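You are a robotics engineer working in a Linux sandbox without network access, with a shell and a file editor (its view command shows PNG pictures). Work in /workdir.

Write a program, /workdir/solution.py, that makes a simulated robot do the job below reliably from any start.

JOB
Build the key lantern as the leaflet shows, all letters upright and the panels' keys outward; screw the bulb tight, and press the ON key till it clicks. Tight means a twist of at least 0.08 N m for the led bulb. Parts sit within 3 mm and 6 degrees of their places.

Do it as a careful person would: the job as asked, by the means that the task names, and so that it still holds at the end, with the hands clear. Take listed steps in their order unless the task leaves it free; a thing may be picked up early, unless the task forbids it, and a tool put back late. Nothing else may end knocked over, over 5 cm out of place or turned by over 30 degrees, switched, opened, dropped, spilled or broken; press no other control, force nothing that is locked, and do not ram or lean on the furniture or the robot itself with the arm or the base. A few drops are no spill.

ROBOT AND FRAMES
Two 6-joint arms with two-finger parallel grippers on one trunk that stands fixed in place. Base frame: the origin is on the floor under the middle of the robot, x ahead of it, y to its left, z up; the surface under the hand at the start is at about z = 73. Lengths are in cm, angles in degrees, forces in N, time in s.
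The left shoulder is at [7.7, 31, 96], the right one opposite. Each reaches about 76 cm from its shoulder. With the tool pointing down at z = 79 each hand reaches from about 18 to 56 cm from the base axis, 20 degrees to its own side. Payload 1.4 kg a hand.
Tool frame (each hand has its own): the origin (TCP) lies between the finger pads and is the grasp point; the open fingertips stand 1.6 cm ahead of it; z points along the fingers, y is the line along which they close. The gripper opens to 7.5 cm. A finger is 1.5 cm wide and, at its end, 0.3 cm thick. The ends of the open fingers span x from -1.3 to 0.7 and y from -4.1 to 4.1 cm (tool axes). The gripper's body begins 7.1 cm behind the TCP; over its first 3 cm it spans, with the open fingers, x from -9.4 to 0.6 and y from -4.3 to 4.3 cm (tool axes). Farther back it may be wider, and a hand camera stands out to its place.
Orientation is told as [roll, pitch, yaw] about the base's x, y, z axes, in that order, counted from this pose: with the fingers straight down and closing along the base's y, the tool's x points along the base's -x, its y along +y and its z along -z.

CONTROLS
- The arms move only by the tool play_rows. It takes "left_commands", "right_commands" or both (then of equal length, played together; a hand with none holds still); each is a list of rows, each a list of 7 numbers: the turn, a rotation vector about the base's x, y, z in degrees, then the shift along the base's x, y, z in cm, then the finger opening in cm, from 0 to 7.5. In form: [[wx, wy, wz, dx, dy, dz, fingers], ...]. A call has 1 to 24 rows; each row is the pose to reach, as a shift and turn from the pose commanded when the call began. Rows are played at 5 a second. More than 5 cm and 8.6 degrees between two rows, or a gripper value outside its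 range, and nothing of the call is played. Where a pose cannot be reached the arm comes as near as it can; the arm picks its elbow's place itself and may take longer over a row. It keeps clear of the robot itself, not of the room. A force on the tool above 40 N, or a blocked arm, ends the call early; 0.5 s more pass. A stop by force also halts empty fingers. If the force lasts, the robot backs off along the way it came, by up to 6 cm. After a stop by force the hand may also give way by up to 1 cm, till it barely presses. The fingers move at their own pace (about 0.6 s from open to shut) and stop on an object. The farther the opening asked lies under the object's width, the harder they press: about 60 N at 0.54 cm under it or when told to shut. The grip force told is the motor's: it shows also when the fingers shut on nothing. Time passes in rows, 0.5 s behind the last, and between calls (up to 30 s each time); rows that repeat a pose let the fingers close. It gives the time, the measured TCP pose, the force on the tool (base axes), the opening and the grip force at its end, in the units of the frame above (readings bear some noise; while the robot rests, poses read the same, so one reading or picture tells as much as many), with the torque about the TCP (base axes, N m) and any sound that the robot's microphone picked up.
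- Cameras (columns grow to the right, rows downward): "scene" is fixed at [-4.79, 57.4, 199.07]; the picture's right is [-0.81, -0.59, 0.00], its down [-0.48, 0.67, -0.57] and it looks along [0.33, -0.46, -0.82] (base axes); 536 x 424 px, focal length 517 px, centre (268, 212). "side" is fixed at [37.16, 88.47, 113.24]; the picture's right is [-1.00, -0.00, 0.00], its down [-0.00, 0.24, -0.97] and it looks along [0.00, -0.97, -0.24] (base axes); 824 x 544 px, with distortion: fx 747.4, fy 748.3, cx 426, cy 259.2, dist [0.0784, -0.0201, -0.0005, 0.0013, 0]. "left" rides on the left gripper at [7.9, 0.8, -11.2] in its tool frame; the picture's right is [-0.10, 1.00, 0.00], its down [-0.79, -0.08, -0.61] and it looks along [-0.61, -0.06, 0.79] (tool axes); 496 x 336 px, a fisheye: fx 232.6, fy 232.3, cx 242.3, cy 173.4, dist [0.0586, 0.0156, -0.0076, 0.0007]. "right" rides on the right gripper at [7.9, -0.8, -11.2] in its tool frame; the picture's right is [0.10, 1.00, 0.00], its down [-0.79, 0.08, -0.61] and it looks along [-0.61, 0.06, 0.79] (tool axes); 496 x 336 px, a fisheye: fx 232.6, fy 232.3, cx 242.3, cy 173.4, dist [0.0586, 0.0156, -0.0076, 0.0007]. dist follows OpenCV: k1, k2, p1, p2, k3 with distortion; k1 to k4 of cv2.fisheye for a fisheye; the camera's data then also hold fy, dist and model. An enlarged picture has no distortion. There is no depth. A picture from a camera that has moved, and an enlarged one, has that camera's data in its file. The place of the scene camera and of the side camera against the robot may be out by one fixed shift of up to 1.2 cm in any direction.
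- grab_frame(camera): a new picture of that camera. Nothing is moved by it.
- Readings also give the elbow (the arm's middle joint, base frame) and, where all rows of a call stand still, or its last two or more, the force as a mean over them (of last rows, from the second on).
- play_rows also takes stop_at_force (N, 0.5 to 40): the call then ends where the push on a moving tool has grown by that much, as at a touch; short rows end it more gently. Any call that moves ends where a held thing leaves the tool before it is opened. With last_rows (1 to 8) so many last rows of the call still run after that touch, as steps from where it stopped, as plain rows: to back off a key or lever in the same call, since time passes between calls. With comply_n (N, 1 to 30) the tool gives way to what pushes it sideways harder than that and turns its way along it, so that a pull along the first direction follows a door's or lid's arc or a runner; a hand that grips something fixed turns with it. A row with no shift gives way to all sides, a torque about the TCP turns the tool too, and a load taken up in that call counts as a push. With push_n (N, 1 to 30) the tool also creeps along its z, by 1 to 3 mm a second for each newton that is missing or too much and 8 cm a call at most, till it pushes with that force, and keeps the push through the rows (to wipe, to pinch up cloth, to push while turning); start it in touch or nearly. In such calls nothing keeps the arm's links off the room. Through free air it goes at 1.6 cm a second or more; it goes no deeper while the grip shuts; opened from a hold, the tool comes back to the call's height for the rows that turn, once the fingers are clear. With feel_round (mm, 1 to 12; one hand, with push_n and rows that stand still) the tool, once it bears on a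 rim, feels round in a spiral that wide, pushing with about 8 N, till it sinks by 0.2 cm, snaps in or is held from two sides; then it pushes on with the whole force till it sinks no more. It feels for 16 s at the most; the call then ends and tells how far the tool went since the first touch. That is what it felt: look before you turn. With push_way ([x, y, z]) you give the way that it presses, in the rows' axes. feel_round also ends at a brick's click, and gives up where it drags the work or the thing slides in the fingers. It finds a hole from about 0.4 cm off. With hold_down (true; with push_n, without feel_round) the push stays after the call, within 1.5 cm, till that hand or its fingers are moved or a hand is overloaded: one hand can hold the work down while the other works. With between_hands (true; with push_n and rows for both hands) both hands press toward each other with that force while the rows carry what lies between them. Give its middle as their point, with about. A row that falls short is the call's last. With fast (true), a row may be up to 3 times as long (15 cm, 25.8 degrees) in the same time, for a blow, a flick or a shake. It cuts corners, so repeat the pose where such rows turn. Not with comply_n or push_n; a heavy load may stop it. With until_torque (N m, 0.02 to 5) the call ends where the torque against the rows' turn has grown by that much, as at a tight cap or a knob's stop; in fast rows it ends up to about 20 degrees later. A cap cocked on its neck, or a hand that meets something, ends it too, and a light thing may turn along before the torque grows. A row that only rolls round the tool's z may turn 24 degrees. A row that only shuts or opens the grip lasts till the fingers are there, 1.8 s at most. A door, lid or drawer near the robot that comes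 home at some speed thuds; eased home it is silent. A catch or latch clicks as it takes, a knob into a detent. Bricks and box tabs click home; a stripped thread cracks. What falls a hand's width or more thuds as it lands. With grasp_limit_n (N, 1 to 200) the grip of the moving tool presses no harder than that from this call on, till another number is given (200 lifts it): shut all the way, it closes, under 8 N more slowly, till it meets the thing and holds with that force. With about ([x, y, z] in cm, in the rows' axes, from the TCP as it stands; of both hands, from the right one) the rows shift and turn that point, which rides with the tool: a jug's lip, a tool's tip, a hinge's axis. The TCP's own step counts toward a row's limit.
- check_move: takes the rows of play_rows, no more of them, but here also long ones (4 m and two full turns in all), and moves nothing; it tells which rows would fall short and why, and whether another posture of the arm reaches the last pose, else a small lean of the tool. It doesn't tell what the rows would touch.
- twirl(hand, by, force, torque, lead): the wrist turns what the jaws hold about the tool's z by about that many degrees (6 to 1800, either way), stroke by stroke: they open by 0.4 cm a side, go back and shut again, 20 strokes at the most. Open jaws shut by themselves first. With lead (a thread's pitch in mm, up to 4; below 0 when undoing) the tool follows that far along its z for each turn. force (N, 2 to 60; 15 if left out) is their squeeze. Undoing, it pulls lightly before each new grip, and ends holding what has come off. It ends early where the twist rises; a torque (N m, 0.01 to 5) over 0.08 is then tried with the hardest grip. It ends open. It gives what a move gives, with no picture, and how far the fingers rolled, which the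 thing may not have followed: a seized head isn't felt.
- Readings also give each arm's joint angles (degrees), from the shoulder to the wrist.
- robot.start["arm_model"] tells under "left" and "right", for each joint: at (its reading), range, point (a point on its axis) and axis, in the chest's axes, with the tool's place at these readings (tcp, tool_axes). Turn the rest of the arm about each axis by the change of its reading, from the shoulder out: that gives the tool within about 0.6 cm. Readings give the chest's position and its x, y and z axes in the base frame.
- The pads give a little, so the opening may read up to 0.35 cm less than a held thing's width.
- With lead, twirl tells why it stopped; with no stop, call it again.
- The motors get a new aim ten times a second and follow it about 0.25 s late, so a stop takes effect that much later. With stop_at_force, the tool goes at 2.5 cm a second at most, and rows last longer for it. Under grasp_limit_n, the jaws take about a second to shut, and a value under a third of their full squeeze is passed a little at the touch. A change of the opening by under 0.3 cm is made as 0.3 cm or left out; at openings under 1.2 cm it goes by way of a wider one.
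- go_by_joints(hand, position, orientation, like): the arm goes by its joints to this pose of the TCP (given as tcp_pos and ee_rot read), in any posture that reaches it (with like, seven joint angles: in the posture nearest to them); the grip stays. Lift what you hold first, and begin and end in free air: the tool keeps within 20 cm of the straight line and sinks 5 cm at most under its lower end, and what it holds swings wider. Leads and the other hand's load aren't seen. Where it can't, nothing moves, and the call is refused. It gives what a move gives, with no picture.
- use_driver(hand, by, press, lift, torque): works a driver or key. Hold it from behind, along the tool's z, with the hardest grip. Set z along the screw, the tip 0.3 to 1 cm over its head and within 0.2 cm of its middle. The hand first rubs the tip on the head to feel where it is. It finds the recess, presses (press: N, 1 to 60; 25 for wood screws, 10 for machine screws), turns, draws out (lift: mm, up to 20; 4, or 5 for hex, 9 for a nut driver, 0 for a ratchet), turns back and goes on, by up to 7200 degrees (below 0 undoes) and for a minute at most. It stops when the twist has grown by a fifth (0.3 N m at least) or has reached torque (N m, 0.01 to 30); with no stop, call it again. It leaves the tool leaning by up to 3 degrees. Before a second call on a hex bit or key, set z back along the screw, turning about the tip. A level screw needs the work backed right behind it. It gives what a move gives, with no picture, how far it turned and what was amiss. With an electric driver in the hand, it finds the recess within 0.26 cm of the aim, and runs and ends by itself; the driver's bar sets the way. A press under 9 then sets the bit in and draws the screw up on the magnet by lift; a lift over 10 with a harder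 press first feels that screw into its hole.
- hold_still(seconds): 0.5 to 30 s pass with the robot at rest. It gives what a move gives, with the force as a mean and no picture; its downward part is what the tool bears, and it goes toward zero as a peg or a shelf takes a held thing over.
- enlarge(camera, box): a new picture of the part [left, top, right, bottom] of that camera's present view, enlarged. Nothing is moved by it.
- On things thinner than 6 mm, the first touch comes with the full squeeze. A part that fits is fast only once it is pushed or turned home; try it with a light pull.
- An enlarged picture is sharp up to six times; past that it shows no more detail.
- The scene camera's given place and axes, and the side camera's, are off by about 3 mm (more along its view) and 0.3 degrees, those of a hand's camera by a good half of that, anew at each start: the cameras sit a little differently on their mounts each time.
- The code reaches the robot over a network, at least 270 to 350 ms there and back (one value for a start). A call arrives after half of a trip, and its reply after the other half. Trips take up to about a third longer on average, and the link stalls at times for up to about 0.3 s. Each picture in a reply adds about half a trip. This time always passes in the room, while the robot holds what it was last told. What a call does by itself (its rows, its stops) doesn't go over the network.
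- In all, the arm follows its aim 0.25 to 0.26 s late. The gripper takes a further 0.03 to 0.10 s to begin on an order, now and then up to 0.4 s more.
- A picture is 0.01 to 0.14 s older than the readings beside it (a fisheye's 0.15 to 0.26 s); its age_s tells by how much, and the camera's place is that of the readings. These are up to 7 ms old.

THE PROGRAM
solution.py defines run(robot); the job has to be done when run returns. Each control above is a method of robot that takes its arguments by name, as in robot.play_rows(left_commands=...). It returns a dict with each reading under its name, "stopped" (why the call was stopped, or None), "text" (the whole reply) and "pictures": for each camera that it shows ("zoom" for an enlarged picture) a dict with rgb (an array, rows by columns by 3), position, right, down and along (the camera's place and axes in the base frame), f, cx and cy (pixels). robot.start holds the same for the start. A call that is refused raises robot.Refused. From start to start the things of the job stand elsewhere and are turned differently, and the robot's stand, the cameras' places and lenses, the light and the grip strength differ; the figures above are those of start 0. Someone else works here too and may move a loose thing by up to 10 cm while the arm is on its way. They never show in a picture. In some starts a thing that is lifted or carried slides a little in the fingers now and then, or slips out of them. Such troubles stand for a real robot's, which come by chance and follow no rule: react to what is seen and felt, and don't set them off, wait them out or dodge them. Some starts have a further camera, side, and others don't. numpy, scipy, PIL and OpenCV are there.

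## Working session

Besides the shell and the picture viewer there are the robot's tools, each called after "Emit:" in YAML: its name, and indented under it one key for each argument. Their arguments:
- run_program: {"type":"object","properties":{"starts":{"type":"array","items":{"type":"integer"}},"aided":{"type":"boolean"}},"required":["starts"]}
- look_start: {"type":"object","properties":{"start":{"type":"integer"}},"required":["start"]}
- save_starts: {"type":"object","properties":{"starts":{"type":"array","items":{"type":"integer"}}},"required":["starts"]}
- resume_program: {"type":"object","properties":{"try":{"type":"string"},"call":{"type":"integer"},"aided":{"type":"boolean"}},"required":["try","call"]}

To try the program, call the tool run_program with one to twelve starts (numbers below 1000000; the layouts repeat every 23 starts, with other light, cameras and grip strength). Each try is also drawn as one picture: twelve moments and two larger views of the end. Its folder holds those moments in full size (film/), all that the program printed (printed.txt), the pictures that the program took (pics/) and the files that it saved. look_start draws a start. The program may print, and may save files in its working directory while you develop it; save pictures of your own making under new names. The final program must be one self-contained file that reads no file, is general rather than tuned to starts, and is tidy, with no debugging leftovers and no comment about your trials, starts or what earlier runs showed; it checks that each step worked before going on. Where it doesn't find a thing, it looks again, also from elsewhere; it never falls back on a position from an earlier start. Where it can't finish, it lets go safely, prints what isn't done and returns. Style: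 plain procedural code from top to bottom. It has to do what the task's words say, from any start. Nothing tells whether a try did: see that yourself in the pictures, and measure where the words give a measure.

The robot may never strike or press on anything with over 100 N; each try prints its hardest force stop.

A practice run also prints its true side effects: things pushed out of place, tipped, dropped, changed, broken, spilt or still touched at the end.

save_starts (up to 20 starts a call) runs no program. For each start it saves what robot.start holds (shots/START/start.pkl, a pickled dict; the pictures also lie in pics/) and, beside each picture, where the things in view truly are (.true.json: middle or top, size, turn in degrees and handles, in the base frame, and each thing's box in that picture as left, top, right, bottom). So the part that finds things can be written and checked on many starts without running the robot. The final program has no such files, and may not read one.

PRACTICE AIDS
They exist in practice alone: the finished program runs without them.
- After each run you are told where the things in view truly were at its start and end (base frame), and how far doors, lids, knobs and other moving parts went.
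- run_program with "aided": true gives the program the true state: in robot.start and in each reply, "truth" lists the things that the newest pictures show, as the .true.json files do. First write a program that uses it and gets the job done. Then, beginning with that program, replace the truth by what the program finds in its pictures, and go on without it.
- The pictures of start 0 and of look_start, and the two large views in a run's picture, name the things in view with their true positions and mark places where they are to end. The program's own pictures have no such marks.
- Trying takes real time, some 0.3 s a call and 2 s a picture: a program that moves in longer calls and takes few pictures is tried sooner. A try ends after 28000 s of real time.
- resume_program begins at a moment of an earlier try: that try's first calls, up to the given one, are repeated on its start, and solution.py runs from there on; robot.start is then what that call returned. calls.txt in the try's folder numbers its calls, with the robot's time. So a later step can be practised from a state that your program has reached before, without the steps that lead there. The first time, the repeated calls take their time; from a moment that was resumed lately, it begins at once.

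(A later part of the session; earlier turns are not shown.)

```bash
cd /workdir; cmp solution.py solution_046.py && echo same; diff -r src /tmp/src_046 && echo srcsame; wc -l src/*; cat src/80_planning*
```

```text
same
srcsame
    97 src/10_geometry.py
   217 src/20_shapes.py
    77 src/30_kinematics.py
   134 src/40_belief.py
   350 src/50_motion.py
   284 src/60_vision.py
   397 src/70_finding.py
   356 src/80_planning.py
   456 src/90_skills.py
   146 src/95_job.py
  2514 total

# ---------------------------------------------------------------- choosing grips and places

def pinches(name, width, points, spins, tilts, depths, gaps, force, leans=(np.eye(4),), beside=()):
    """Tool poses on a thing. Its points lie at a depth along the fingers, which tilt about their closing line.

    A hand may also come leaning against such a pose, and the thing then turns into line as it is taken.
    """
    poses = products(points, turn(z=spins), turn(y=-np.asarray(tilts)), DOWN, shift(z=-np.asarray(depths)))
    costs = np.resize(8 * (np.asarray(depths) - depths[0]), len(poses))
    balls, own = hand_balls(width + 0.3), scene_of([(shift(), item) for item in (*SHAPES[name]["bounds"], *beside)])
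    free = clearance(carry(poses, balls[:, :3]), balls[:, 3], own) > (-1 if name == "bulb" else 0.1)
    return SimpleNamespace(width=width, force=force, poses=poses[free], costs=costs[free], gaps=gaps, leans=np.array(leans))


FLIPS = turn(x=[0, 180])
GRIPS = {
    "plinth": pinches("plinth", 2.6, shift(z=1.55), range(0, 360, 20), (0, 10, 20), (1.1,), (0.9,), 200),
    "keycap": pinches("keycap", 1.75, shift(z=0.7) @ np.r_[QUARTERS, turn(x=(90, -90))], (0,), range(-176, 180, 8), (1.1, 1.35),
                      (0.7, 0.4), 30, products(turn(x=range(-21, 22, 7)), turn(z=range(-28, 29, 7)))),
    "bulb": pinches("bulb", 3.5, products(turn(z=range(0, 360, 15)), turn(x=(0, -20, 20, -40, 40))), (0,), range(-138, 140, 12),
                    (0.4, 0.9), (0.9, 0.5), 25),
    "tube": pinches("tube", 5.0, products(FLIPS, shift(z=(2.6, 1))), range(0, 360, 15), range(-30, 130, 10), (0,),
                    (1.1, 0.6), 25, turn(z=(0, -12, 12, -22, 22))),
    "post": pinches("post 1", 1.8, shift(z=(9.7, 8.9)), range(0, 360, 90), range(-96, 97, 6), (0.3, 1.0), (0.8,), 50,
                    turn(x=(0, -4, 4, -8, 8))),
    "panel": pinches("panel 1", 0.41, shift((-2, -1, 0, 1, 2), 0, 9.9), (0, 180), range(-10, 66, 5), (0.6,), (0.8,), 50,
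                     turn(x=(0, -3, 3, -6, 6, -9, 9)), [(x, 0, 6, 0.9, 0.9, 6.2, 0) for x in (-5, 5)]),
    "frame": pinches("frame", 2.7, products(QUARTERS, shift((-1.5, 0, 1.5), 4.95, 0.7)), (0, 180), range(-14, 50, 7),
                     (1.15, 1.4), (0.8, 0.5), 200),
    "roof": pinches("roof", 1.8, shift(z=2.05), range(0, 360, 15), range(-16, 50, 8), (0.8, 1.1), (0.8,), 50)}
GRIPS["panel"].costs += (3 * np.abs(carry(GRIPS["panel"].poses, [(0, 0, 0.6)])[:, 0, 0])
                         + 0.015 * (tilt_of(GRIPS["panel"].poses @ DOWN) - 30) ** 2)
GRIPS["post"].costs += 20 * (GRIPS["post"].poses[:, 2, 0] > 0.55)
PRESSES = products(shift(z=0.7), QUARTERS, turn(y=range(-20, 21, 5)), DOWN, shift(z=-1.1))  # upright grips on the keycap


def rescues(*kinds):
    """Grips for a fallen thing, with the fingertips a depth past some points. The top is better left to the other hand.

    The open hand may lean about a point's x axis and stand off to one side. The thing turns into line as it is taken.
    """
    columns = []
    for points, tilts, depths, leans, offsets, openings in kinds:
        poses = products(QUARTERS[::2], turn(y=tilts), DOWN)
        tips = carry(poses, [(0.7, 0, 1.6), (-0.5, 0, 1.6), (-1.3, 0, 0.7)])[..., 2].min(1)
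        poses = products(shift(z=-np.asarray(depths)), shift(z=-tips) @ poses)
        shallow = np.repeat(25 * (depths[0] - np.array(depths)), 2 * len(tilts))
        costs = 0.5 * np.abs(leans)[:, None] + 0.25 * tilt_of(poses @ DOWN) + shallow
        tools, openings = products(points, turn(x=leans) @ shift(y=offsets), poses), np.repeat(openings, len(poses))
        costs = np.resize(costs, len(tools)) + 7 * np.maximum(tools[:, 2, 3] - 5.8, 0)
        columns.append((tools, products(points, turn(x=0 * leans), poses), costs, np.resize(openings, len(tools))))
    return SimpleNamespace(**dict(zip(("tools", "poses", "costs", "openings"), map(np.concatenate, zip(*columns)))))


LEANS = np.array([0, 10, -10, 17, -17, 24, -24, 31, -31])
SCOOPS = np.clip(-LEANS / 7, -3.15, 3.15)  # the lower finger then goes just under a panel's edge, and raises it
POST_SIDES = products(shift(z=np.arange(1.2, 11, 1.45)), QUARTERS, turn(y=90))
PANEL_EDGES = np.concatenate([shift(z=5.5) @ turn(y=side) @ shift(np.linspace(-3.8, 3.8, 9), 0, half)
                              for side, half in ((0, 5.5), (90, 4.55), (180, 5.5), (270, 4.55))])
PANEL_KEYS = products(shift(0, -1.17, 4.59), turn(x=90), QUARTERS[:2], shift((-0.96, 0.96)))  # across all four rows
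RESCUES = {"post": rescues((POST_SIDES, range(-45, 46, 15), (0.8, 0.45, 0.15), LEANS, 0, 3.2 + np.abs(LEANS) / 40)),
           "panel": rescues((PANEL_EDGES, range(-50, 51, 10), (0.85,), LEANS, SCOOPS, np.maximum(2 * np.abs(SCOOPS) + 1.2, 2)),
                            (PANEL_KEYS, range(-40, 41, 10), (0.7,), LEANS[:1], 0, 7.5))}

# How high the hand waits over a thing, and lifts it; and from how high the thing is lowered into its place.
RISES = {"plinth": (2.5, 2.5), "keycap": (2.5, 2.5), "bulb": (4, 3), "tube": (6, 8), "post": (5.3, 3.2),
         "panel": (3.8, 13.2), "frame": (2.5, 2.5), "roof": (2.5, 2.5)}

# Where the parts sit on the plinth.
SEATS = {"keycap": shift(*SWITCH, 0.5)[None], "bulb": products(shift(z=5.8), turn(z=range(0, 360, 20))),
         "tube": products(shift(z=4), turn(z=range(0, 360, 20)), FLIPS), "post": products(QUARTERS, shift(-5, -5)),
         "panel": products(QUARTERS, shift(y=-5)), "frame": products(shift(z=11.2), QUARTERS),
         "roof": products(shift(z=12.4), QUARTERS)}


def stops(name, rest, spins=np.eye(4), drawback=0, angles=()):
    """The poses, some leaning by angles, in which a thing can be let go on a level top to settle into one of its rests."""
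    angles, rests, points = np.r_[0, np.repeat(angles, 4)], products(rest, spins), skin(SHAPES[name]["bounds"])
    axes = np.resize(QUARTERS, (len(angles), 4, 4))
    poses, settled = products(axes @ turn(x=angles) @ inverse(axes), rests), np.tile(rests, (len(angles), 1, 1))
    poses[:, 2, 3] += carry(settled, points)[..., 2].min(1) - carry(poses, points)[..., 2].min(1)
    return SimpleNamespace(poses=poses, settled=settled, costs=np.repeat(0.5 * angles, len(rests)), drawback=drawback)


STOPS = {"keycap": [stops("keycap", RESTS["keycap"][0][rest], QUARTERS, drawback, (20, 32))
                    for rest, drawback in ((0, 0), (1, 90), (3, 180))],
         "tube": [stops("tube", RESTS["tube"][0][rest], products(FLIPS, HEADINGS), 10 * rest, (18,)) for rest in (0, 3)],
         "bulb": [stops("bulb", RESTS["bulb"][0][0], HEADINGS)], "panel": [stops("panel 1", shift())],
         **{name: [stops(name, RESTS[name][0][0])] for name in ("frame", "roof")}}


def efforts(hand, tools, rise, opening=None, scene=None, along=False):
    """How hard it is for an arm to have its tool at each pose and a rise above it, or behind it along the fingers."""
    costs = np.full(tools.shape[:-2], np.inf)
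    likely = tools[..., 2, 2] < 0.4 if along else (tools[..., 2, 2] < -0.05) & (np.abs(tools[..., 2, 1]) < 0.56)
    tools = tools[likely]
    (low, margin), (high, other) = reach(hand, tools), reach(hand, backed(tools, rise, along))
    margin = np.minimum(margin, other)
    found = np.where(margin > 2, 50 * np.exp(-np.abs(margin) / 7) + 0.15 * tilt_of(tools @ DOWN), np.inf)
    for joints in (low, high) if scene else ():
        possible = np.isfinite(found)
        if possible.any():
            centres, radii = arm_balls(hand, joints[possible], opening)
            room = clearance(centres, radii * 1.12, scene, 1.5)
            found[possible] += np.where(room > 0.05, 25 * np.exp(-np.abs(room) / 0.4), np.inf)
    costs[likely] = found + 20 * np.abs(tools[:, 2, 1]) * (not along)
    return costs


def takings(name, hand, scene):
    """For each grip, the least cost of taking a thing where it is, and the tool's pose on it and opening for that."""
    grips, rise, costs, ways = GRIPS[kind(name)], RISES[kind(name)][0], [], []
    for lean, gap in itertools.product(grips.leans, grips.gaps):
        angle = norm(turn_of(lean))
        opening = min(grips.width + 2 * gap + 1.3 * np.sin(np.radians(angle)), 7.5)
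        effort = efforts(hand, where(name) @ grips.poses @ lean, rise, opening, scene)
        costs.append(effort + 6 * angle ** 0.6 + 2 * max(abs(yaw_of(lean)) - 15, 0) + 30 * (grips.gaps[0] - gap))
        ways.append((lean, opening))
    leans, openings = (np.array(column)[np.argmin(costs, 0)] for column in zip(*ways))
    return np.min(costs, 0) + grips.costs, grips.poses @ leans, openings


def settings(name, hand, poses, held, rise, scene=None):
    """The costs of letting go of a thing at each pose, held by each grip."""
    grips = GRIPS[kind(name)]
    return efforts(hand, poses[:, None] @ held, rise, grips.width + 2 * grips.gaps[-1], scene)


def regrips(name, hand, goals, scene):
    """The costs of changing a panel's grip and then setting it at each goal, by the side of the hand and the new grip."""
    grips = GRIPS["panel"]
    costs = 12 + grips.costs + settings(name, hand, goals, grips.poses, RISES["panel"][1], scene)
    return np.array([np.where(side * grips.poses[:, 1, 1] > 0, costs, np.inf) for side in (-1, 1)])


def finishings(name, hand, goals, held, scene=None):
    """The costs of bringing a thing into each goal, held by each grip."""
    costs = settings(name, hand, goals, held, RISES[kind(name)][1], scene)
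    if name in PANELS:
        costs = np.minimum(costs, regrips(name, hand, goals, scene).min(-1)[1 * (held[:, 1, 1] > 0)].T)
    return costs


def on_table(points, inset):
    """Whether points lie among the places where things have stood, so that the table is sure to be there."""
    corners = [carry(where(name), skin(SHAPES[name]["bounds"][:1])) for name in SUPPORTS]
    corners += [[middle_of(name) for name in things()], world.notes.get("table", np.zeros((0, 3)))]
    outline = ConvexHull(np.concatenate(corners)[:, :2])
    world.notes["table"] = np.concatenate(corners)[outline.vertices]
    return (points[..., :2] @ outline.equations[:, :2].T + outline.equations[:, 2] < -inset).all(-1)


def free_places(name, poses, gap):
    """Sets resting poses down on what is under them, and tells which are level there and clear of all else."""
    points = carry(poses, skin(SHAPES[name]["bounds"]))
    heights = ground(points + unit(points - points.mean(1, keepdims=True)) * 0.8, name)
    points[..., 2] += heights.max(1, keepdims=True)
    others = scene_of([(where(other), bounds) for other in things() if other != name
                       for bounds in SHAPES[other]["bounds"][other in SUPPORTS[1:]:]])
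    level = (np.ptp(heights, axis=1) == 0) & on_table(points.mean(1), min(size_of(name), 5))
    return shift(z=heights.max(1)) @ poses, level & (clearance(points, 0.0, others) > gap)


def leavings(ways, held):
    """The cost of each way to let go of a thing, held by each grip, as far as a level top alone decides."""
    tools, balls = ways.poses[:, None] @ held, LINK_BALLS[3]
    clear = (tools[..., 2, :3] @ balls[:, :3].T + tools[..., 2, 3:] > 1.25 * balls[:, 3]).all(-1)
    level = (tools[..., 2, 2] < 0) & (np.abs(tools[..., 2, 1]) < 0.56)
    costs = ways.drawback + ways.costs[:, None] + 0.3 * tilt_of(tools @ DOWN) + 100 * np.abs(tools[..., 2, 1])
    return np.where(clear & level, costs, np.inf)


def stopovers(name, ways, hand, held, count=20000):
    """Free poses in which a hand with some grips can let go of a thing, those it then settles into, costs and drawbacks."""
    places = shift(*random.uniform((26, -55), (62, 45), (3000, 2)).T) @ turn(z=random.uniform(0, 360, 3000))
    places = places[free_places(name, places @ ways.settled[0], 1.5)[1], :2, 3]
    places = shift(*(np.resize(places, (count, 2)) + random.normal(size=(count, 2))).T) @ turn(z=random.uniform(0, 360, count))
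    costs = leavings(ways, held)
    pairs = np.argsort(costs, None)[:max(np.isfinite(costs).sum(), 1)]
    way, grip = np.unravel_index(random.choice(pairs, count), costs.shape)
    effort = efforts(hand, shift(z=TABLE) @ places @ ways.poses[way] @ held[grip], 3)
    some = np.argsort(effort + ways.costs[way] + random.uniform(0, 60, count))[:1500]
    settled, free = free_places(name, places[some] @ ways.settled[way[some]], 1.5)
    settled, way = settled[free][:250], way[some][free][:250]
    return settled @ inverse(ways.settled[way]) @ ways.poses[way], settled, ways.costs[way], np.full(len(way), ways.drawback)


def prospects(name, held):
    """For each grip, the cost of the best way to let go of a thing."""
    return np.min([leavings(ways, held).min(0) for ways in STOPS[kind(name)]], 0)


def detours(name, goals, scene, starts):
    """Stopovers for a thing, and for each start (a hand, grips and their costs) the costs of going to a goal by them."""
    grips, (above, rise) = GRIPS[kind(name)], RISES[kind(name)]
    found = [stopovers(name, ways, hand, held) for ways in STOPS[kind(name)] for hand, held, _ in starts if len(held)]
    poses, settled, leaning, drawbacks = map(np.concatenate, zip(*found))
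    entries = [settings(name, hand, poses, held, above, scene) + costs + leaning[:, None] for hand, held, costs in starts]
    some = np.argsort(np.concatenate(entries, 1).min(1, initial=np.inf) + drawbacks + random.uniform(0, 60, len(poses)))[:200]
    poses, settled, held = poses[some], settled[some], grips.poses[random.permutation(len(grips.poses))[:300]]
    take = np.array([settings(name, hand, settled, held, above, scene) for hand in HANDS])
    finish = np.array([settings(name, hand, goals, held, rise, scene).min(0) for hand in HANDS])
    onward = (take + np.minimum(finish, 110 + prospects(name, held))[:, None]).min((0, 2))
    onward += 25 + 0.4 * np.sort(np.minimum(take, 100))[..., :25].mean((0, 2))
    return poses, settled, [entry[some] + onward[:, None] for entry in entries]


def taking(hand, tool, held, opening, askew=False, along=False):
    """A plan: the tool's pose on a thing before and after the fingers shut, and whether it comes along the fingers.

    A thing that is taken askew needs another grip before it goes into its seat.
    """
    return SimpleNamespace(hand=hand, tool=tool, held=held, opening=opening, askew=askew, along=along)


def failures(tools):
    """A cost for tool poses like those that have just been tried in vain."""
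    return sum(20 * (norm((tools - tried)[..., :3, :3], axis=(-2, -1)) < 0.4) for tried in world.notes["tried"])


def plan_rescue(name, goals):
    """How to take a post or panel that lies anyhow, if may be with the hand that is to pass it to the finishing one.

    Where it lies close by other things, a finger may brush past them.
    """
    grips, (frames, sizes) = RESCUES[kind(name)], obstacles(None, [name])
    tools = where(name) @ grips.tools
    raising = tools[:, 2, 3] > (where(name) @ grips.poses)[:, 2, 3] - 0.4
    onward = [min(finishings(name, OTHER[hand], goals, GRIPS[kind(name)].poses, (frames, sizes)).min(), 60) / 4
              for hand in HANDS]
    drawing = [efforts(hand, shift(z=1) @ tools, 5, along=True) / 2 for hand in HANDS]
    for brush in (0, 0.25, 0.5):
        costs, scene = np.full((2, len(tools)), np.inf), (frames, sizes - (brush, brush, 0, 0))
        for (side, hand), opening in itertools.product(enumerate(HANDS), np.unique(grips.openings)):
            some = raising & (grips.openings == opening)
            costs[side, some] = efforts(hand, shift(z=0.2) @ tools[some], 4, opening, scene, True) + onward[side]
        costs += drawing + grips.costs + failures(tools)
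        side, best = np.unravel_index(costs.argmin(), costs.shape)
        if np.isfinite(costs.min()):
            report("rescue", name, None, (HANDS[side], brush, round(np.min(costs)), round(grips.costs[best]), round(tilt_of(tools[best] @ DOWN)), grips.openings[best], grips.poses[best, :3, 3]))
            return taking(HANDS[side], grips.tools[best], grips.poses[best], grips.openings[best], True, True)
    raise Trouble(f"no hand can get at the {name}")


def plan_pick(name, goals, direct=True):
    """How to take a thing so as to bring it to a goal most easily, maybe by stopovers."""
    scene, held = obstacles(None, [name]), GRIPS[kind(name)].poses
    costs, tools, openings = map(np.array, zip(*[takings(name, hand, scene) for hand in HANDS]))
    costs += failures(where(name) @ tools)
    totals = np.full(costs.shape, np.inf)
    for side, hand in enumerate(HANDS * direct):
        some = np.argsort(costs[side] + finishings(name, hand, goals, held).min(0))[:200]
        totals[side, some] = costs[side, some] + finishings(name, hand, goals, held[some], scene).min(0)
    if totals.min() > 70 and np.isfinite(costs).any() and name in LOOSE:
        ranks = costs + np.minimum(prospects(name, held), 500) + random.uniform(0, 60, costs.shape)
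        able = [np.argsort(row)[:min(np.isfinite(row).sum(), 50)] for row in ranks]
        starts = [(hand, held[able[side]], costs[side, able[side]]) for side, hand in enumerate(HANDS)]
        for side, table in enumerate(detours(name, goals, scene, starts)[2]):
            totals[side, able[side]] = np.minimum(totals[side, able[side]], table.min(0, initial=np.inf))
    if name in RACKED and (world.parents[name] is None or np.isinf(totals.min())):
        return plan_rescue(name, goals)
    if np.isinf(totals.min()):
        raise Trouble(f"no way to bring the {name} to its place")
    side, best = np.unravel_index(totals.argmin(), totals.shape)
    report("plan", name, None, (HANDS[side], round(totals.min()), round(costs[side, best]), round(tilt_of(where(name) @ tools[side, best] @ DOWN))))
    leaning = norm(turn_of(inverse(held[best]) @ tools[side, best])) > 12 or 12 < tilt_of(where(name)) % 90 < 78
    return taking(HANDS[side], tools[side, best], held[best], openings[side, best], name == "keycap" and leaning)


def meeting(hand, name, tools, costs, opening):
    """Where a hand should hold a thing in the air for the other to come to one of some poses on it, and to which."""
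    other, scene, held = OTHER[hand], obstacles(None, [name]), inverse(world.poses[name])
    width = min(world.arms[hand].width + 2.2, 7.5)
    back = np.array([(0, 0, 0), (0, 0, -2), (0, 0, -4.5)])
    balls, others = hand_balls(width), hand_balls(opening)
    spaces = norm(carry(held @ shift(*back.T), balls[:, :3]).reshape(-1, 1, 3) - carry(tools, others[:, :3])[:, None], axis=-1)
    spaces = (spaces - np.tile(balls[:, 3], len(back))[:, None] - others[:, 3]).min((1, 2))
    costs = costs + np.where(spaces > 1, 60 * np.exp(-np.abs(spaces) / 1.5), np.inf)
    some = np.argsort(costs)[:200]
    places = shift(*random.uniform((28, -18, 90), (48, 18, 106), (8000, 3)).T)
    poses = places @ turn(*Rotation.random(8000, random).as_rotvec(True).T) @ shift(z=-5.5)
    first = efforts(hand, poses @ held, 5, along=True)
    first[clearance(carry(poses, skin(SHAPES[name]["bounds"])), 0.0, scene) < 3.5] = np.inf
    poses = poses[np.argsort(first + random.uniform(0, 15, len(first)))[:300]]
    holding = efforts(hand, poses @ held, 5, width, scene, True)
    totals = holding[:, None] + efforts(other, poses[:, None] @ tools[some], 5, along=True) + costs[some]
    rows, columns = np.unravel_index(np.argsort(totals, None)[:400], totals.shape)
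    poses, some = poses[rows], some[columns]
    totals = holding[rows] + efforts(other, poses @ tools[some], 5, opening, scene, True) + costs[some]
    giving, sizes = arm_balls(hand, reach(hand, poses @ held)[0], 3)
    getting, radii = arm_balls(other, reach(other, poses @ tools[some])[0], 3)
    apart = norm(giving[:, sizes > 2, None] - getting[:, None, radii > 2], axis=-1) - sizes[sizes > 2, None] - radii[radii > 2]
    totals += np.where(apart.min((1, 2)) > 3, 0, np.inf)
    report("meeting", name, None, [totals.min(), costs[some[totals.argmin()]], spaces[some[totals.argmin()]], *(poses[totals.argmin()] @ shift(z=5.5))[:3, 3]])
    if np.isinf(totals.min()):
        raise Trouble(f"the hands cannot meet at the {name}")
    return poses[totals.argmin()] @ held, some[totals.argmin()]


def least_pairing(costs, allowed):
    """The pairing of parts (rows) with seats (columns) that costs least, for each table of costs."""
    orders = np.array([order for order in itertools.permutations(range(4)) if allowed[range(4), order].all()])
    totals = np.minimum(costs, 300)[..., range(4), orders].sum(-1)
    return orders[totals.argmin(-1)], totals.min(-1)


def seats_allowed(names):
    """Any post fits any corner. Cream panels go on the switch's side and the back, and red ones on the sides."""
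    return np.array([[names is POSTS or (name in world.notes["red"]) == bool(seat % 2) for seat in range(4)] for name in names])


def direct_costs(names, plinths, scene=None):
    """The cost of bringing each of some like parts to each seat in one move, by pose of the plinth."""
    seats, held = SEATS[kind(names[0])], GRIPS[kind(names[0])].poses
    seats, least = seats[::len(seats) // 5 + 1], np.inf
    for hand in HANDS:
        starts = np.array([takings(name, hand, obstacles(None, [name]))[0] for name in names])
        able = random.permutation(np.flatnonzero(starts.min(0) < 70))[:400 if len(plinths) == 1 else 40 * len(names) + 20]
        ends = finishings(names[0], hand, products(plinths, seats), held[able], scene)
        ends = ends.reshape(len(plinths), 1, len(seats), -1)
        least = np.minimum(least, (starts[:, None, able] + ends).min(-1, initial=np.inf))
    return least


def building_costs(plinths, scene):
    """How hard the rest of the job is with the plinth at each pose."""
    total = least_pairing(direct_costs(POSTS, plinths), seats_allowed(POSTS))[1]
    total = total + least_pairing(direct_costs(PANELS, plinths, scene), seats_allowed(PANELS))[1]
    for name in ("keycap", "tube", "frame", "roof"):
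        upright = GRIPS[name].poses[tilt_of(GRIPS[name].poses @ DOWN) < 42]
        upright = upright[random.permutation(len(upright))[:80]]
        ends = np.min([settings(name, hand, plinths @ SEATS[name][0], upright, RISES[name][1]).min(1) for hand in HANDS], 0)
        total = total + np.minimum(np.minimum(direct_costs([name], plinths).min((1, 2)), ends + 30), 300)
    turning = [np.sort(efforts(hand, plinths[:, None] @ SEATS["bulb"] @ DOWN, 3))[:, 4:9].mean(1) for hand in HANDS]
    pressing = [efforts(hand, plinths[:, None] @ SEATS["keycap"] @ PRESSES, 2.5).min(1) for hand in HANDS]
    return total + np.minimum(np.min(turning, 0), 300) + np.minimum(np.min(pressing, 0), 300)


def building_site():
    """Where the plinth should stand for the arms to reach every seat."""
    now, scene = where("plinth"), obstacles(None, ["plinth"])
    loose = scene_of([(where(name), bounds) for name in things() if name not in STANDING for bounds in SHAPES[name]["bounds"]])
    starts = {hand: takings("plinth", hand, scene)[0] for hand in HANDS}
    best, spread = now, np.array([8, 9, 200])
    for count, racks in ((260, None), (50, obstacles(None, ["plinth", *LOOSE, *POSTS]))):
        x, y, yaw = random.normal(size=(20 * count, 3)).T * spread[:, None]
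        poses = shift(best[0, 3] + x, best[1, 3] + y) @ turn(z=yaw_of(best) + yaw) @ RESTS["plinth"][0][0]
        poses, free = free_places("plinth", poses, 1.0)
        poses = np.r_[[now, best], poses[free & (poses[:, 2, 3] < now[2, 3] + 0.5)][:count]]
        moving = [starts[hand] + settings("plinth", hand, poses, GRIPS["plinth"].poses, 2.5) for hand in HANDS]
        crowding = 25 * np.exp(-clearance(carry(poses, skin(SHAPES["plinth"]["bounds"][:1])), 0.0, loose, 8.0) / 2)
        costs = building_costs(poses, racks) + crowding + (np.min(moving, (0, 2)) + 15) * (norm(poses - now, axis=(1, 2)) > 0)
        best, spread = poses[costs.argmin()], np.array([1.5, 1.5, 8])
    report("site", None, None, [*best[:2, 3], yaw_of(best), costs.min(), costs[0]])
    return best
```

```bash
cd /workdir; cat src/95_job*; cat dev/dry.py
```

```text
# ---------------------------------------------------------------- the job

FASTENINGS = {"keycap": press_key, "bulb": screw_bulb}


def clear_off(name):
    """Sets aside the loose things that lean on a thing."""
    scene = scene_of([(where(name), bounds) for bounds in SHAPES[name]["bounds"]])
    for other in LOOSE:
        if other != name and known(other) and world.parents[other] is None and 3 < tilt_of(where(other)) % 90 < 87:
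            points = carry(where(other), skin(SHAPES[other]["bounds"]))
            points = points[points[:, 2] > ground(points, name) + 0.5]
            if other != "bulb" and clearance(points, 0.0, scene) < 0.3:
                report("leans", other, None, name)
                move(other, SEATS[other], direct=False)


def recover(name, afresh):
    """After a mishap: looks for what a hand has lost, maybe puts a loose thing back, and looks anew at the step's things."""
    for hand in HANDS:
        for held in children(hand):
            if not gripping(hand, held):
                seats = [seat for seat in SEATS.get(kind(held), ()) if norm(offsets(held, seat)[:, :2], axis=1).max() < 1.2]
                assume(held, *(("plinth", seats[0]) if seats else world.notes["origin"]), 2, 0.2)
                examine(held)
            elif held in LOOSE and afresh:
                put_back(hand, held)
    for thing in dict.fromkeys([*world.notes["moved"][-1:], "plinth", name]):
        if world.parents.get(thing) not in HANDS:
            examine(thing)


def persist(step, name, *arguments):
    """Tries a step until it has worked, and recovers from each mishap."""
    patience, mishaps = 10, 0
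    while True:
        try:
            if mishaps:
                patience -= 3
                recover(name, mishaps % 2 == 0)
                patience += 2
            return step(name, *arguments)
        except Trouble:
            report("TROUBLE", name, None, str(sys.exc_info()[1]))
            if patience < 3:
                raise
            mishaps += 1


def at_site():
    off = inverse(world.notes.get("site", shift())) @ where("plinth")
    return norm(off[:3, 3]) < 1.5 and abs(yaw_of(off)) < 8


def place_plinth(name):
    """Moves the plinth to where the arms reach all its seats, unless it stands so already."""
    for _ in range(3):
        if world.parents[name] not in HANDS:
            if not at_site():
                world.notes["site"] = building_site()
            if at_site():
                return
            clear_off(name)
            take(name, plan_pick(name, world.notes["site"][None]))
        site = world.notes["site"]
        if free_places(name, shift(z=-TABLE) @ site[None], 0.3)[1][0]:
            put_down(world.parents[name], name, site, site)
        else:
            put_back(world.parents[name], name)


def install(name, seats):
    """Brings a part into one of some seats by as many moves as it takes, and fastens it."""
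    for _ in range(6):
        seat = seat_of(name, seats)
        if seat is not None:
            assume(name, "plinth", seat if name not in FASTENINGS else world.poses[name], 0.4, 0.05)
            FASTENINGS.get(name, lambda: None)()
            world.placed[name] = seat
            report("DONE", name)
            return
        if world.parents[name] not in HANDS:
            clear_off(name)
        hand = move(name, seats)
        if world.parents[name] == "plinth" and (glance(hand, name) < 0.5 or seat_of(name, seats) is None):
            examine(name)
        note("left", name, min(seats, key=lambda seat: np.abs(offsets(name, seat)).max()))
    raise Trouble(f"the {name} does not stay in its place")


def survey(_):
    """Finds all things, and looks closely how each lies."""
    find([*STANDING, *LOOSE])
    for name in ("plinth", *LOOSE):
        examine(name)
    read_posts()
    read_panels()


def build():
    fill_racks()
    persist(survey, "plinth")
    report("SURVEYED")
    assemble()


def assemble():
    for names in (["keycap"], ["bulb"], ["tube"], POSTS, PANELS, ["frame"], ["roof"]):
        if "bulb" not in world.placed:
            persist(place_plinth, "plinth")
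            report("DONE", "plinth")
        seats = SEATS[kind(names[0])]
        if len(names) > 1:
            allowed = seats_allowed(names)
            for row, name in enumerate(names):
                allowed[row] &= [name not in world.placed or np.allclose(seat, world.placed[name]) for seat in seats]
            order = least_pairing(direct_costs(names, where("plinth")[None])[0], allowed)[0]
        for row, name in enumerate(names):
            if name not in world.placed:
                persist(install, name, seats[[order[row]]] if len(names) > 1 else seats)


def withdraw(hand):
    """Sets down what a hand still holds, and takes the hand out of the way."""
    for tries_left in (2, 1, 0):
        try:
            for name in children(hand):
                if gripping(hand, name):
                    put_back(hand, name)
            return park(hand)
        except Trouble as trouble:
            if not tries_left:
                print(f"The {hand} hand is not clear: {trouble}.")


def run(robot):
    wake_up(robot)
    try:
        build()
        print("The lantern is built, the bulb is tight and the ON key has clicked.")
    except Trouble as trouble:
        missing = [name for name in (*LOOSE, *POSTS, *PANELS) if name not in world.placed]
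        print(f"Stopped: {trouble}. Not done: {', '.join(missing)}.")
    for hand in HANDS:
        withdraw(hand)
"""dry.py FROM TO : random layouts, whole job planned with a perfect robot and no pictures"""
from lib import *
import lib,traceback
EV=[]
def rep(tag,name=None,view=None,info=None): EV.append((tag,name,info,state() if tag=='TROUBLE' else None))
lib.report=rep; lib.note=lambda *a:None
def room(n,P):
    pts=carry(P,dense(n)); sc=[(where(o),b) for o in things() if o!=n for b in SHAPES[o]['bounds']]
    a=clearance(pts,0.0,scene_of(sc))
    own=scene_of([(P,b) for b in SHAPES[n]['bounds']]) if n!='bulb' else None
    if own: a=min(a,min(clearance(carry(where(o),skin(SHAPES[o]['bounds'])),0.0,own) for o in things() if o!=n and not (n=='tube' and o=='panel board')))
    return a
_D={}
def dense(n):
    if n not in _D:
        L=np.array(SHAPES[n]['lines']); p=np.concatenate([L[:,0]+s*(L[:,1]-L[:,0]) for s in (0,.25,.5,.75)])
        if n=='bulb': p=np.r_[p,np.concatenate([circle(1.75*np.cos(a),1.75*np.sin(a)) for a in np.linspace(-1.57,1.57,13)])]
        if n=='tube': p=np.concatenate([circle(2.5,z) for z in np.linspace(-4,4,12)])
        _D[n]=p
    return _D[n]
def rest_on(n,P):
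    pts=carry(P,dense(n)); return shift(z=(ground(pts)-pts[:,2]).max()+.01)@P
def tipped(n,B,x,y,yaw,most,base=np.eye(4)):
    """flat on the board, or tipped over its edge until it touches the table"""
    P=B@shift(x,y)@turn(z=yaw)@base; ex,ey=abs(x)-12.5,abs(y)-12
    if max(ex,ey)<0: return rest_on(n,P)
    out=B[:3,:3]@(np.array([np.sign(x),0,0]) if ex>ey else np.array([0,np.sign(y),0])); ax=np.cross([0,0,1],out); c=shift(*P[:3,3])
    Ps=[rest_on(n,c@turn(*ax*a)@inverse(c)@P) for a in np.arange(0,most,1.)]
    return min(Ps,key=lambda Q:carry(Q,[MID[n]])[0,2])
def layout(seed):
    rs=np.random.default_rng(seed); U=rs.uniform
    world.poses.clear(); world.parents.clear(); world.covariance=np.zeros((SIZE,SIZE)); world.notes.clear(); world.placed={}
    world.notes.update(heard='',moved=[],tried=[],askew=False,red=PANELS[1:3],reply=__import__('collections').defaultdict(int))
    for h in HANDS:
        world.errors[h]=np.zeros(21); world.errors[h]=rs.multivariate_normal(np.zeros(21),first_doubt(h)); world.errors[h][12:18]=0
        world.arms[h]=SimpleNamespace(read=np.zeros(6),side=np.zeros(6),width=7.5,opening=7.5); world.arms[h].read=station(h,24,50,12,100)
        assume(CAMERAS[h],h,shift(7.9,.8 if h=='left' else -.8,-11.2)@turn(y=-37.6)@turn(z=90),.1,.1)
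    fill_racks(); x0,y0=U(42,52),(U(-12,4) if rs.random()<.93 else U(-20,-12))
    while True:
        for n in SUPPORTS: forget(n)
        assume('post board',None,shift(x0+U(-3,3)-1,y0-30+U(-4,4),73.9)@turn(z=-90+rs.normal()*7),.1,.1)
        assume('panel board',None,shift(x0+U(-3,3)-1,y0+29+U(-4,4),73.9)@turn(z=-93+rs.normal()*6),.1,.1)
        P=shift(x0+U(-2,3),y0+U(-2,2),76.2)@turn(z=U(0,360))@shift(y=1.6)
        if room('plinth',P)>1: break
    assume('plinth',None,P,.1,.1); assume('leaflet',None,shift(max(x0+17,P[0,3]+15)+U(0,3),y0+U(-4,4),73)@turn(z=-90+rs.normal()*4)@turn(x=-27),1,1)
    A,B=where('post board'),where('panel board')
    def draw(n):
        yaw=U(0,360)
        if n=='frame': return tipped(n,A,U(-13,-2),U(-13,0),yaw,12)
        if n=='roof': return tipped(n,A,U(6,14.5),U(-16,-2),yaw,17)
        if n=='keycap':
            x,y=U(-14,16),U(-15,15) if rs.random()<.3 else U(-3,15)
            if max(abs(x)-12.5,abs(y)-12)>.9 and rs.random()<.55: return rest_on(n,A@shift(x,y)@turn(z=yaw)@turn(x=93)@QUARTERS[rs.integers(4)])
            return tipped(n,A,x,y,yaw,40)
        if n=='tube':
            if rs.random()<.8: return rest_on(n,B@shift(U(3,12),U(-10,12))@turn(z=yaw))
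            return rest_on(n,B@shift(*((U(15,20),U(-6,12)) if rs.random()<.5 else (U(4,14),U(15,19))))@turn(z=yaw)@turn(x=90 if rs.random()<.6 else 58))
        x,y=(U(2,18),U(-15,12)) if rs.random()<.65 else (U(-21,19),U(-20,21))
        P=rest_on(n,B@shift(x,y)@turn(z=yaw)@turn(x=73))
        if rs.random()<.3 and room(n,P)>-.02:
            d=turn(z=U(0,360))[:3,0]*.3
            for k in range(25):
                Q=shift(*d)@P
                if room(n,Q)<-.02: break
                P=Q
            P=rest_on(n,P)
        return P
    for n in ('frame','roof','tube','keycap','bulb'):
        while True:
            P=draw(n)
            if room(n,P)>-.03 and P[0,3]>27: break
        assume(n,None,P,.1,.1)
def drive(hand,path,opening=None,learn=False):
    arm=world.arms[hand]
    for _ in range(3): arm.read=np.clip(path[-1]-joint_error(hand,arm.read),LOWEST,HIGHEST)
    if opening is not None: arm.width=arm.opening=float(opening)
TARGET=[None]
def fingers_(hand,opening,force=200): world.arms[hand].width=min(opening,7.5) if opening else GRIPS[kind(TARGET[0])].width
_close=lib.close_on
def close_on_(name,plan,force): TARGET[0]=name; _close(name,plan,force)
def bear_(hand,name,seat,heights,down,aside=(0,0)):
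    path,margin=reach(hand,tool_for(name,where('plinth')@shift(z=heights)@seat))
    if margin.min()<0: raise Trouble(f'the {hand} arm cannot reach (bear)')
    drive(hand,path); world.notes['heard']='snap'; return offsets(name,seat)[:,2].max()
def screw_():
    hand,angles=longest_stroke(); go_to(hand,turning_tools(3.5,angles)[0],5.2); settle(hand,turning_tools(0,angles)[0]); lift(hand,4)
def examine_(name): close_view(name,(-0.35,-0.25,1))
for k,v in dict(drive=drive,fingers=fingers_,close_on=close_on_,bear=bear_,relax=lambda h:None,photograph=lambda *a:None,glance=lambda *a:1.0,check_hold=lambda *a:True,
                look_round=lambda *a:None,second_look=lambda *a:True,examine=examine_,show=lambda *a:None,renew_slack=lambda *a:None).items(): setattr(lib,k,v)
lib.FASTENINGS['bulb']=screw_
def job(seed):
    layout(seed); EV.clear(); t=time.process_time(); first=state(); res='ok'
    try: assemble()
    except Trouble as e: res='FAIL '+str(e)
    except Exception: res='CRASH '+traceback.format_exc()[-300:].replace('\n',' ')
    tr=[(e[1],e[2]) for e in EV if e[0]=='TROUBLE']
    if tr or res!='ok': pickle.dump((first,[e for e in EV if e[0]=='TROUBLE']),open(f'/tmp/dry/{seed}.pkl','wb'))
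    print(seed,res,'%.0fs'%(time.process_time()-t),len(tr),list(dict.fromkeys(f'{a}: {b}' for a,b in tr)),flush=True)
if __name__=='__main__':
    os.makedirs('/tmp/dry',exist_ok=True)
    for seed in (range(*map(int,sys.argv[1:])) if sys.argv[1]!='-' else map(int,sys.argv[2:])): job(seed)
```

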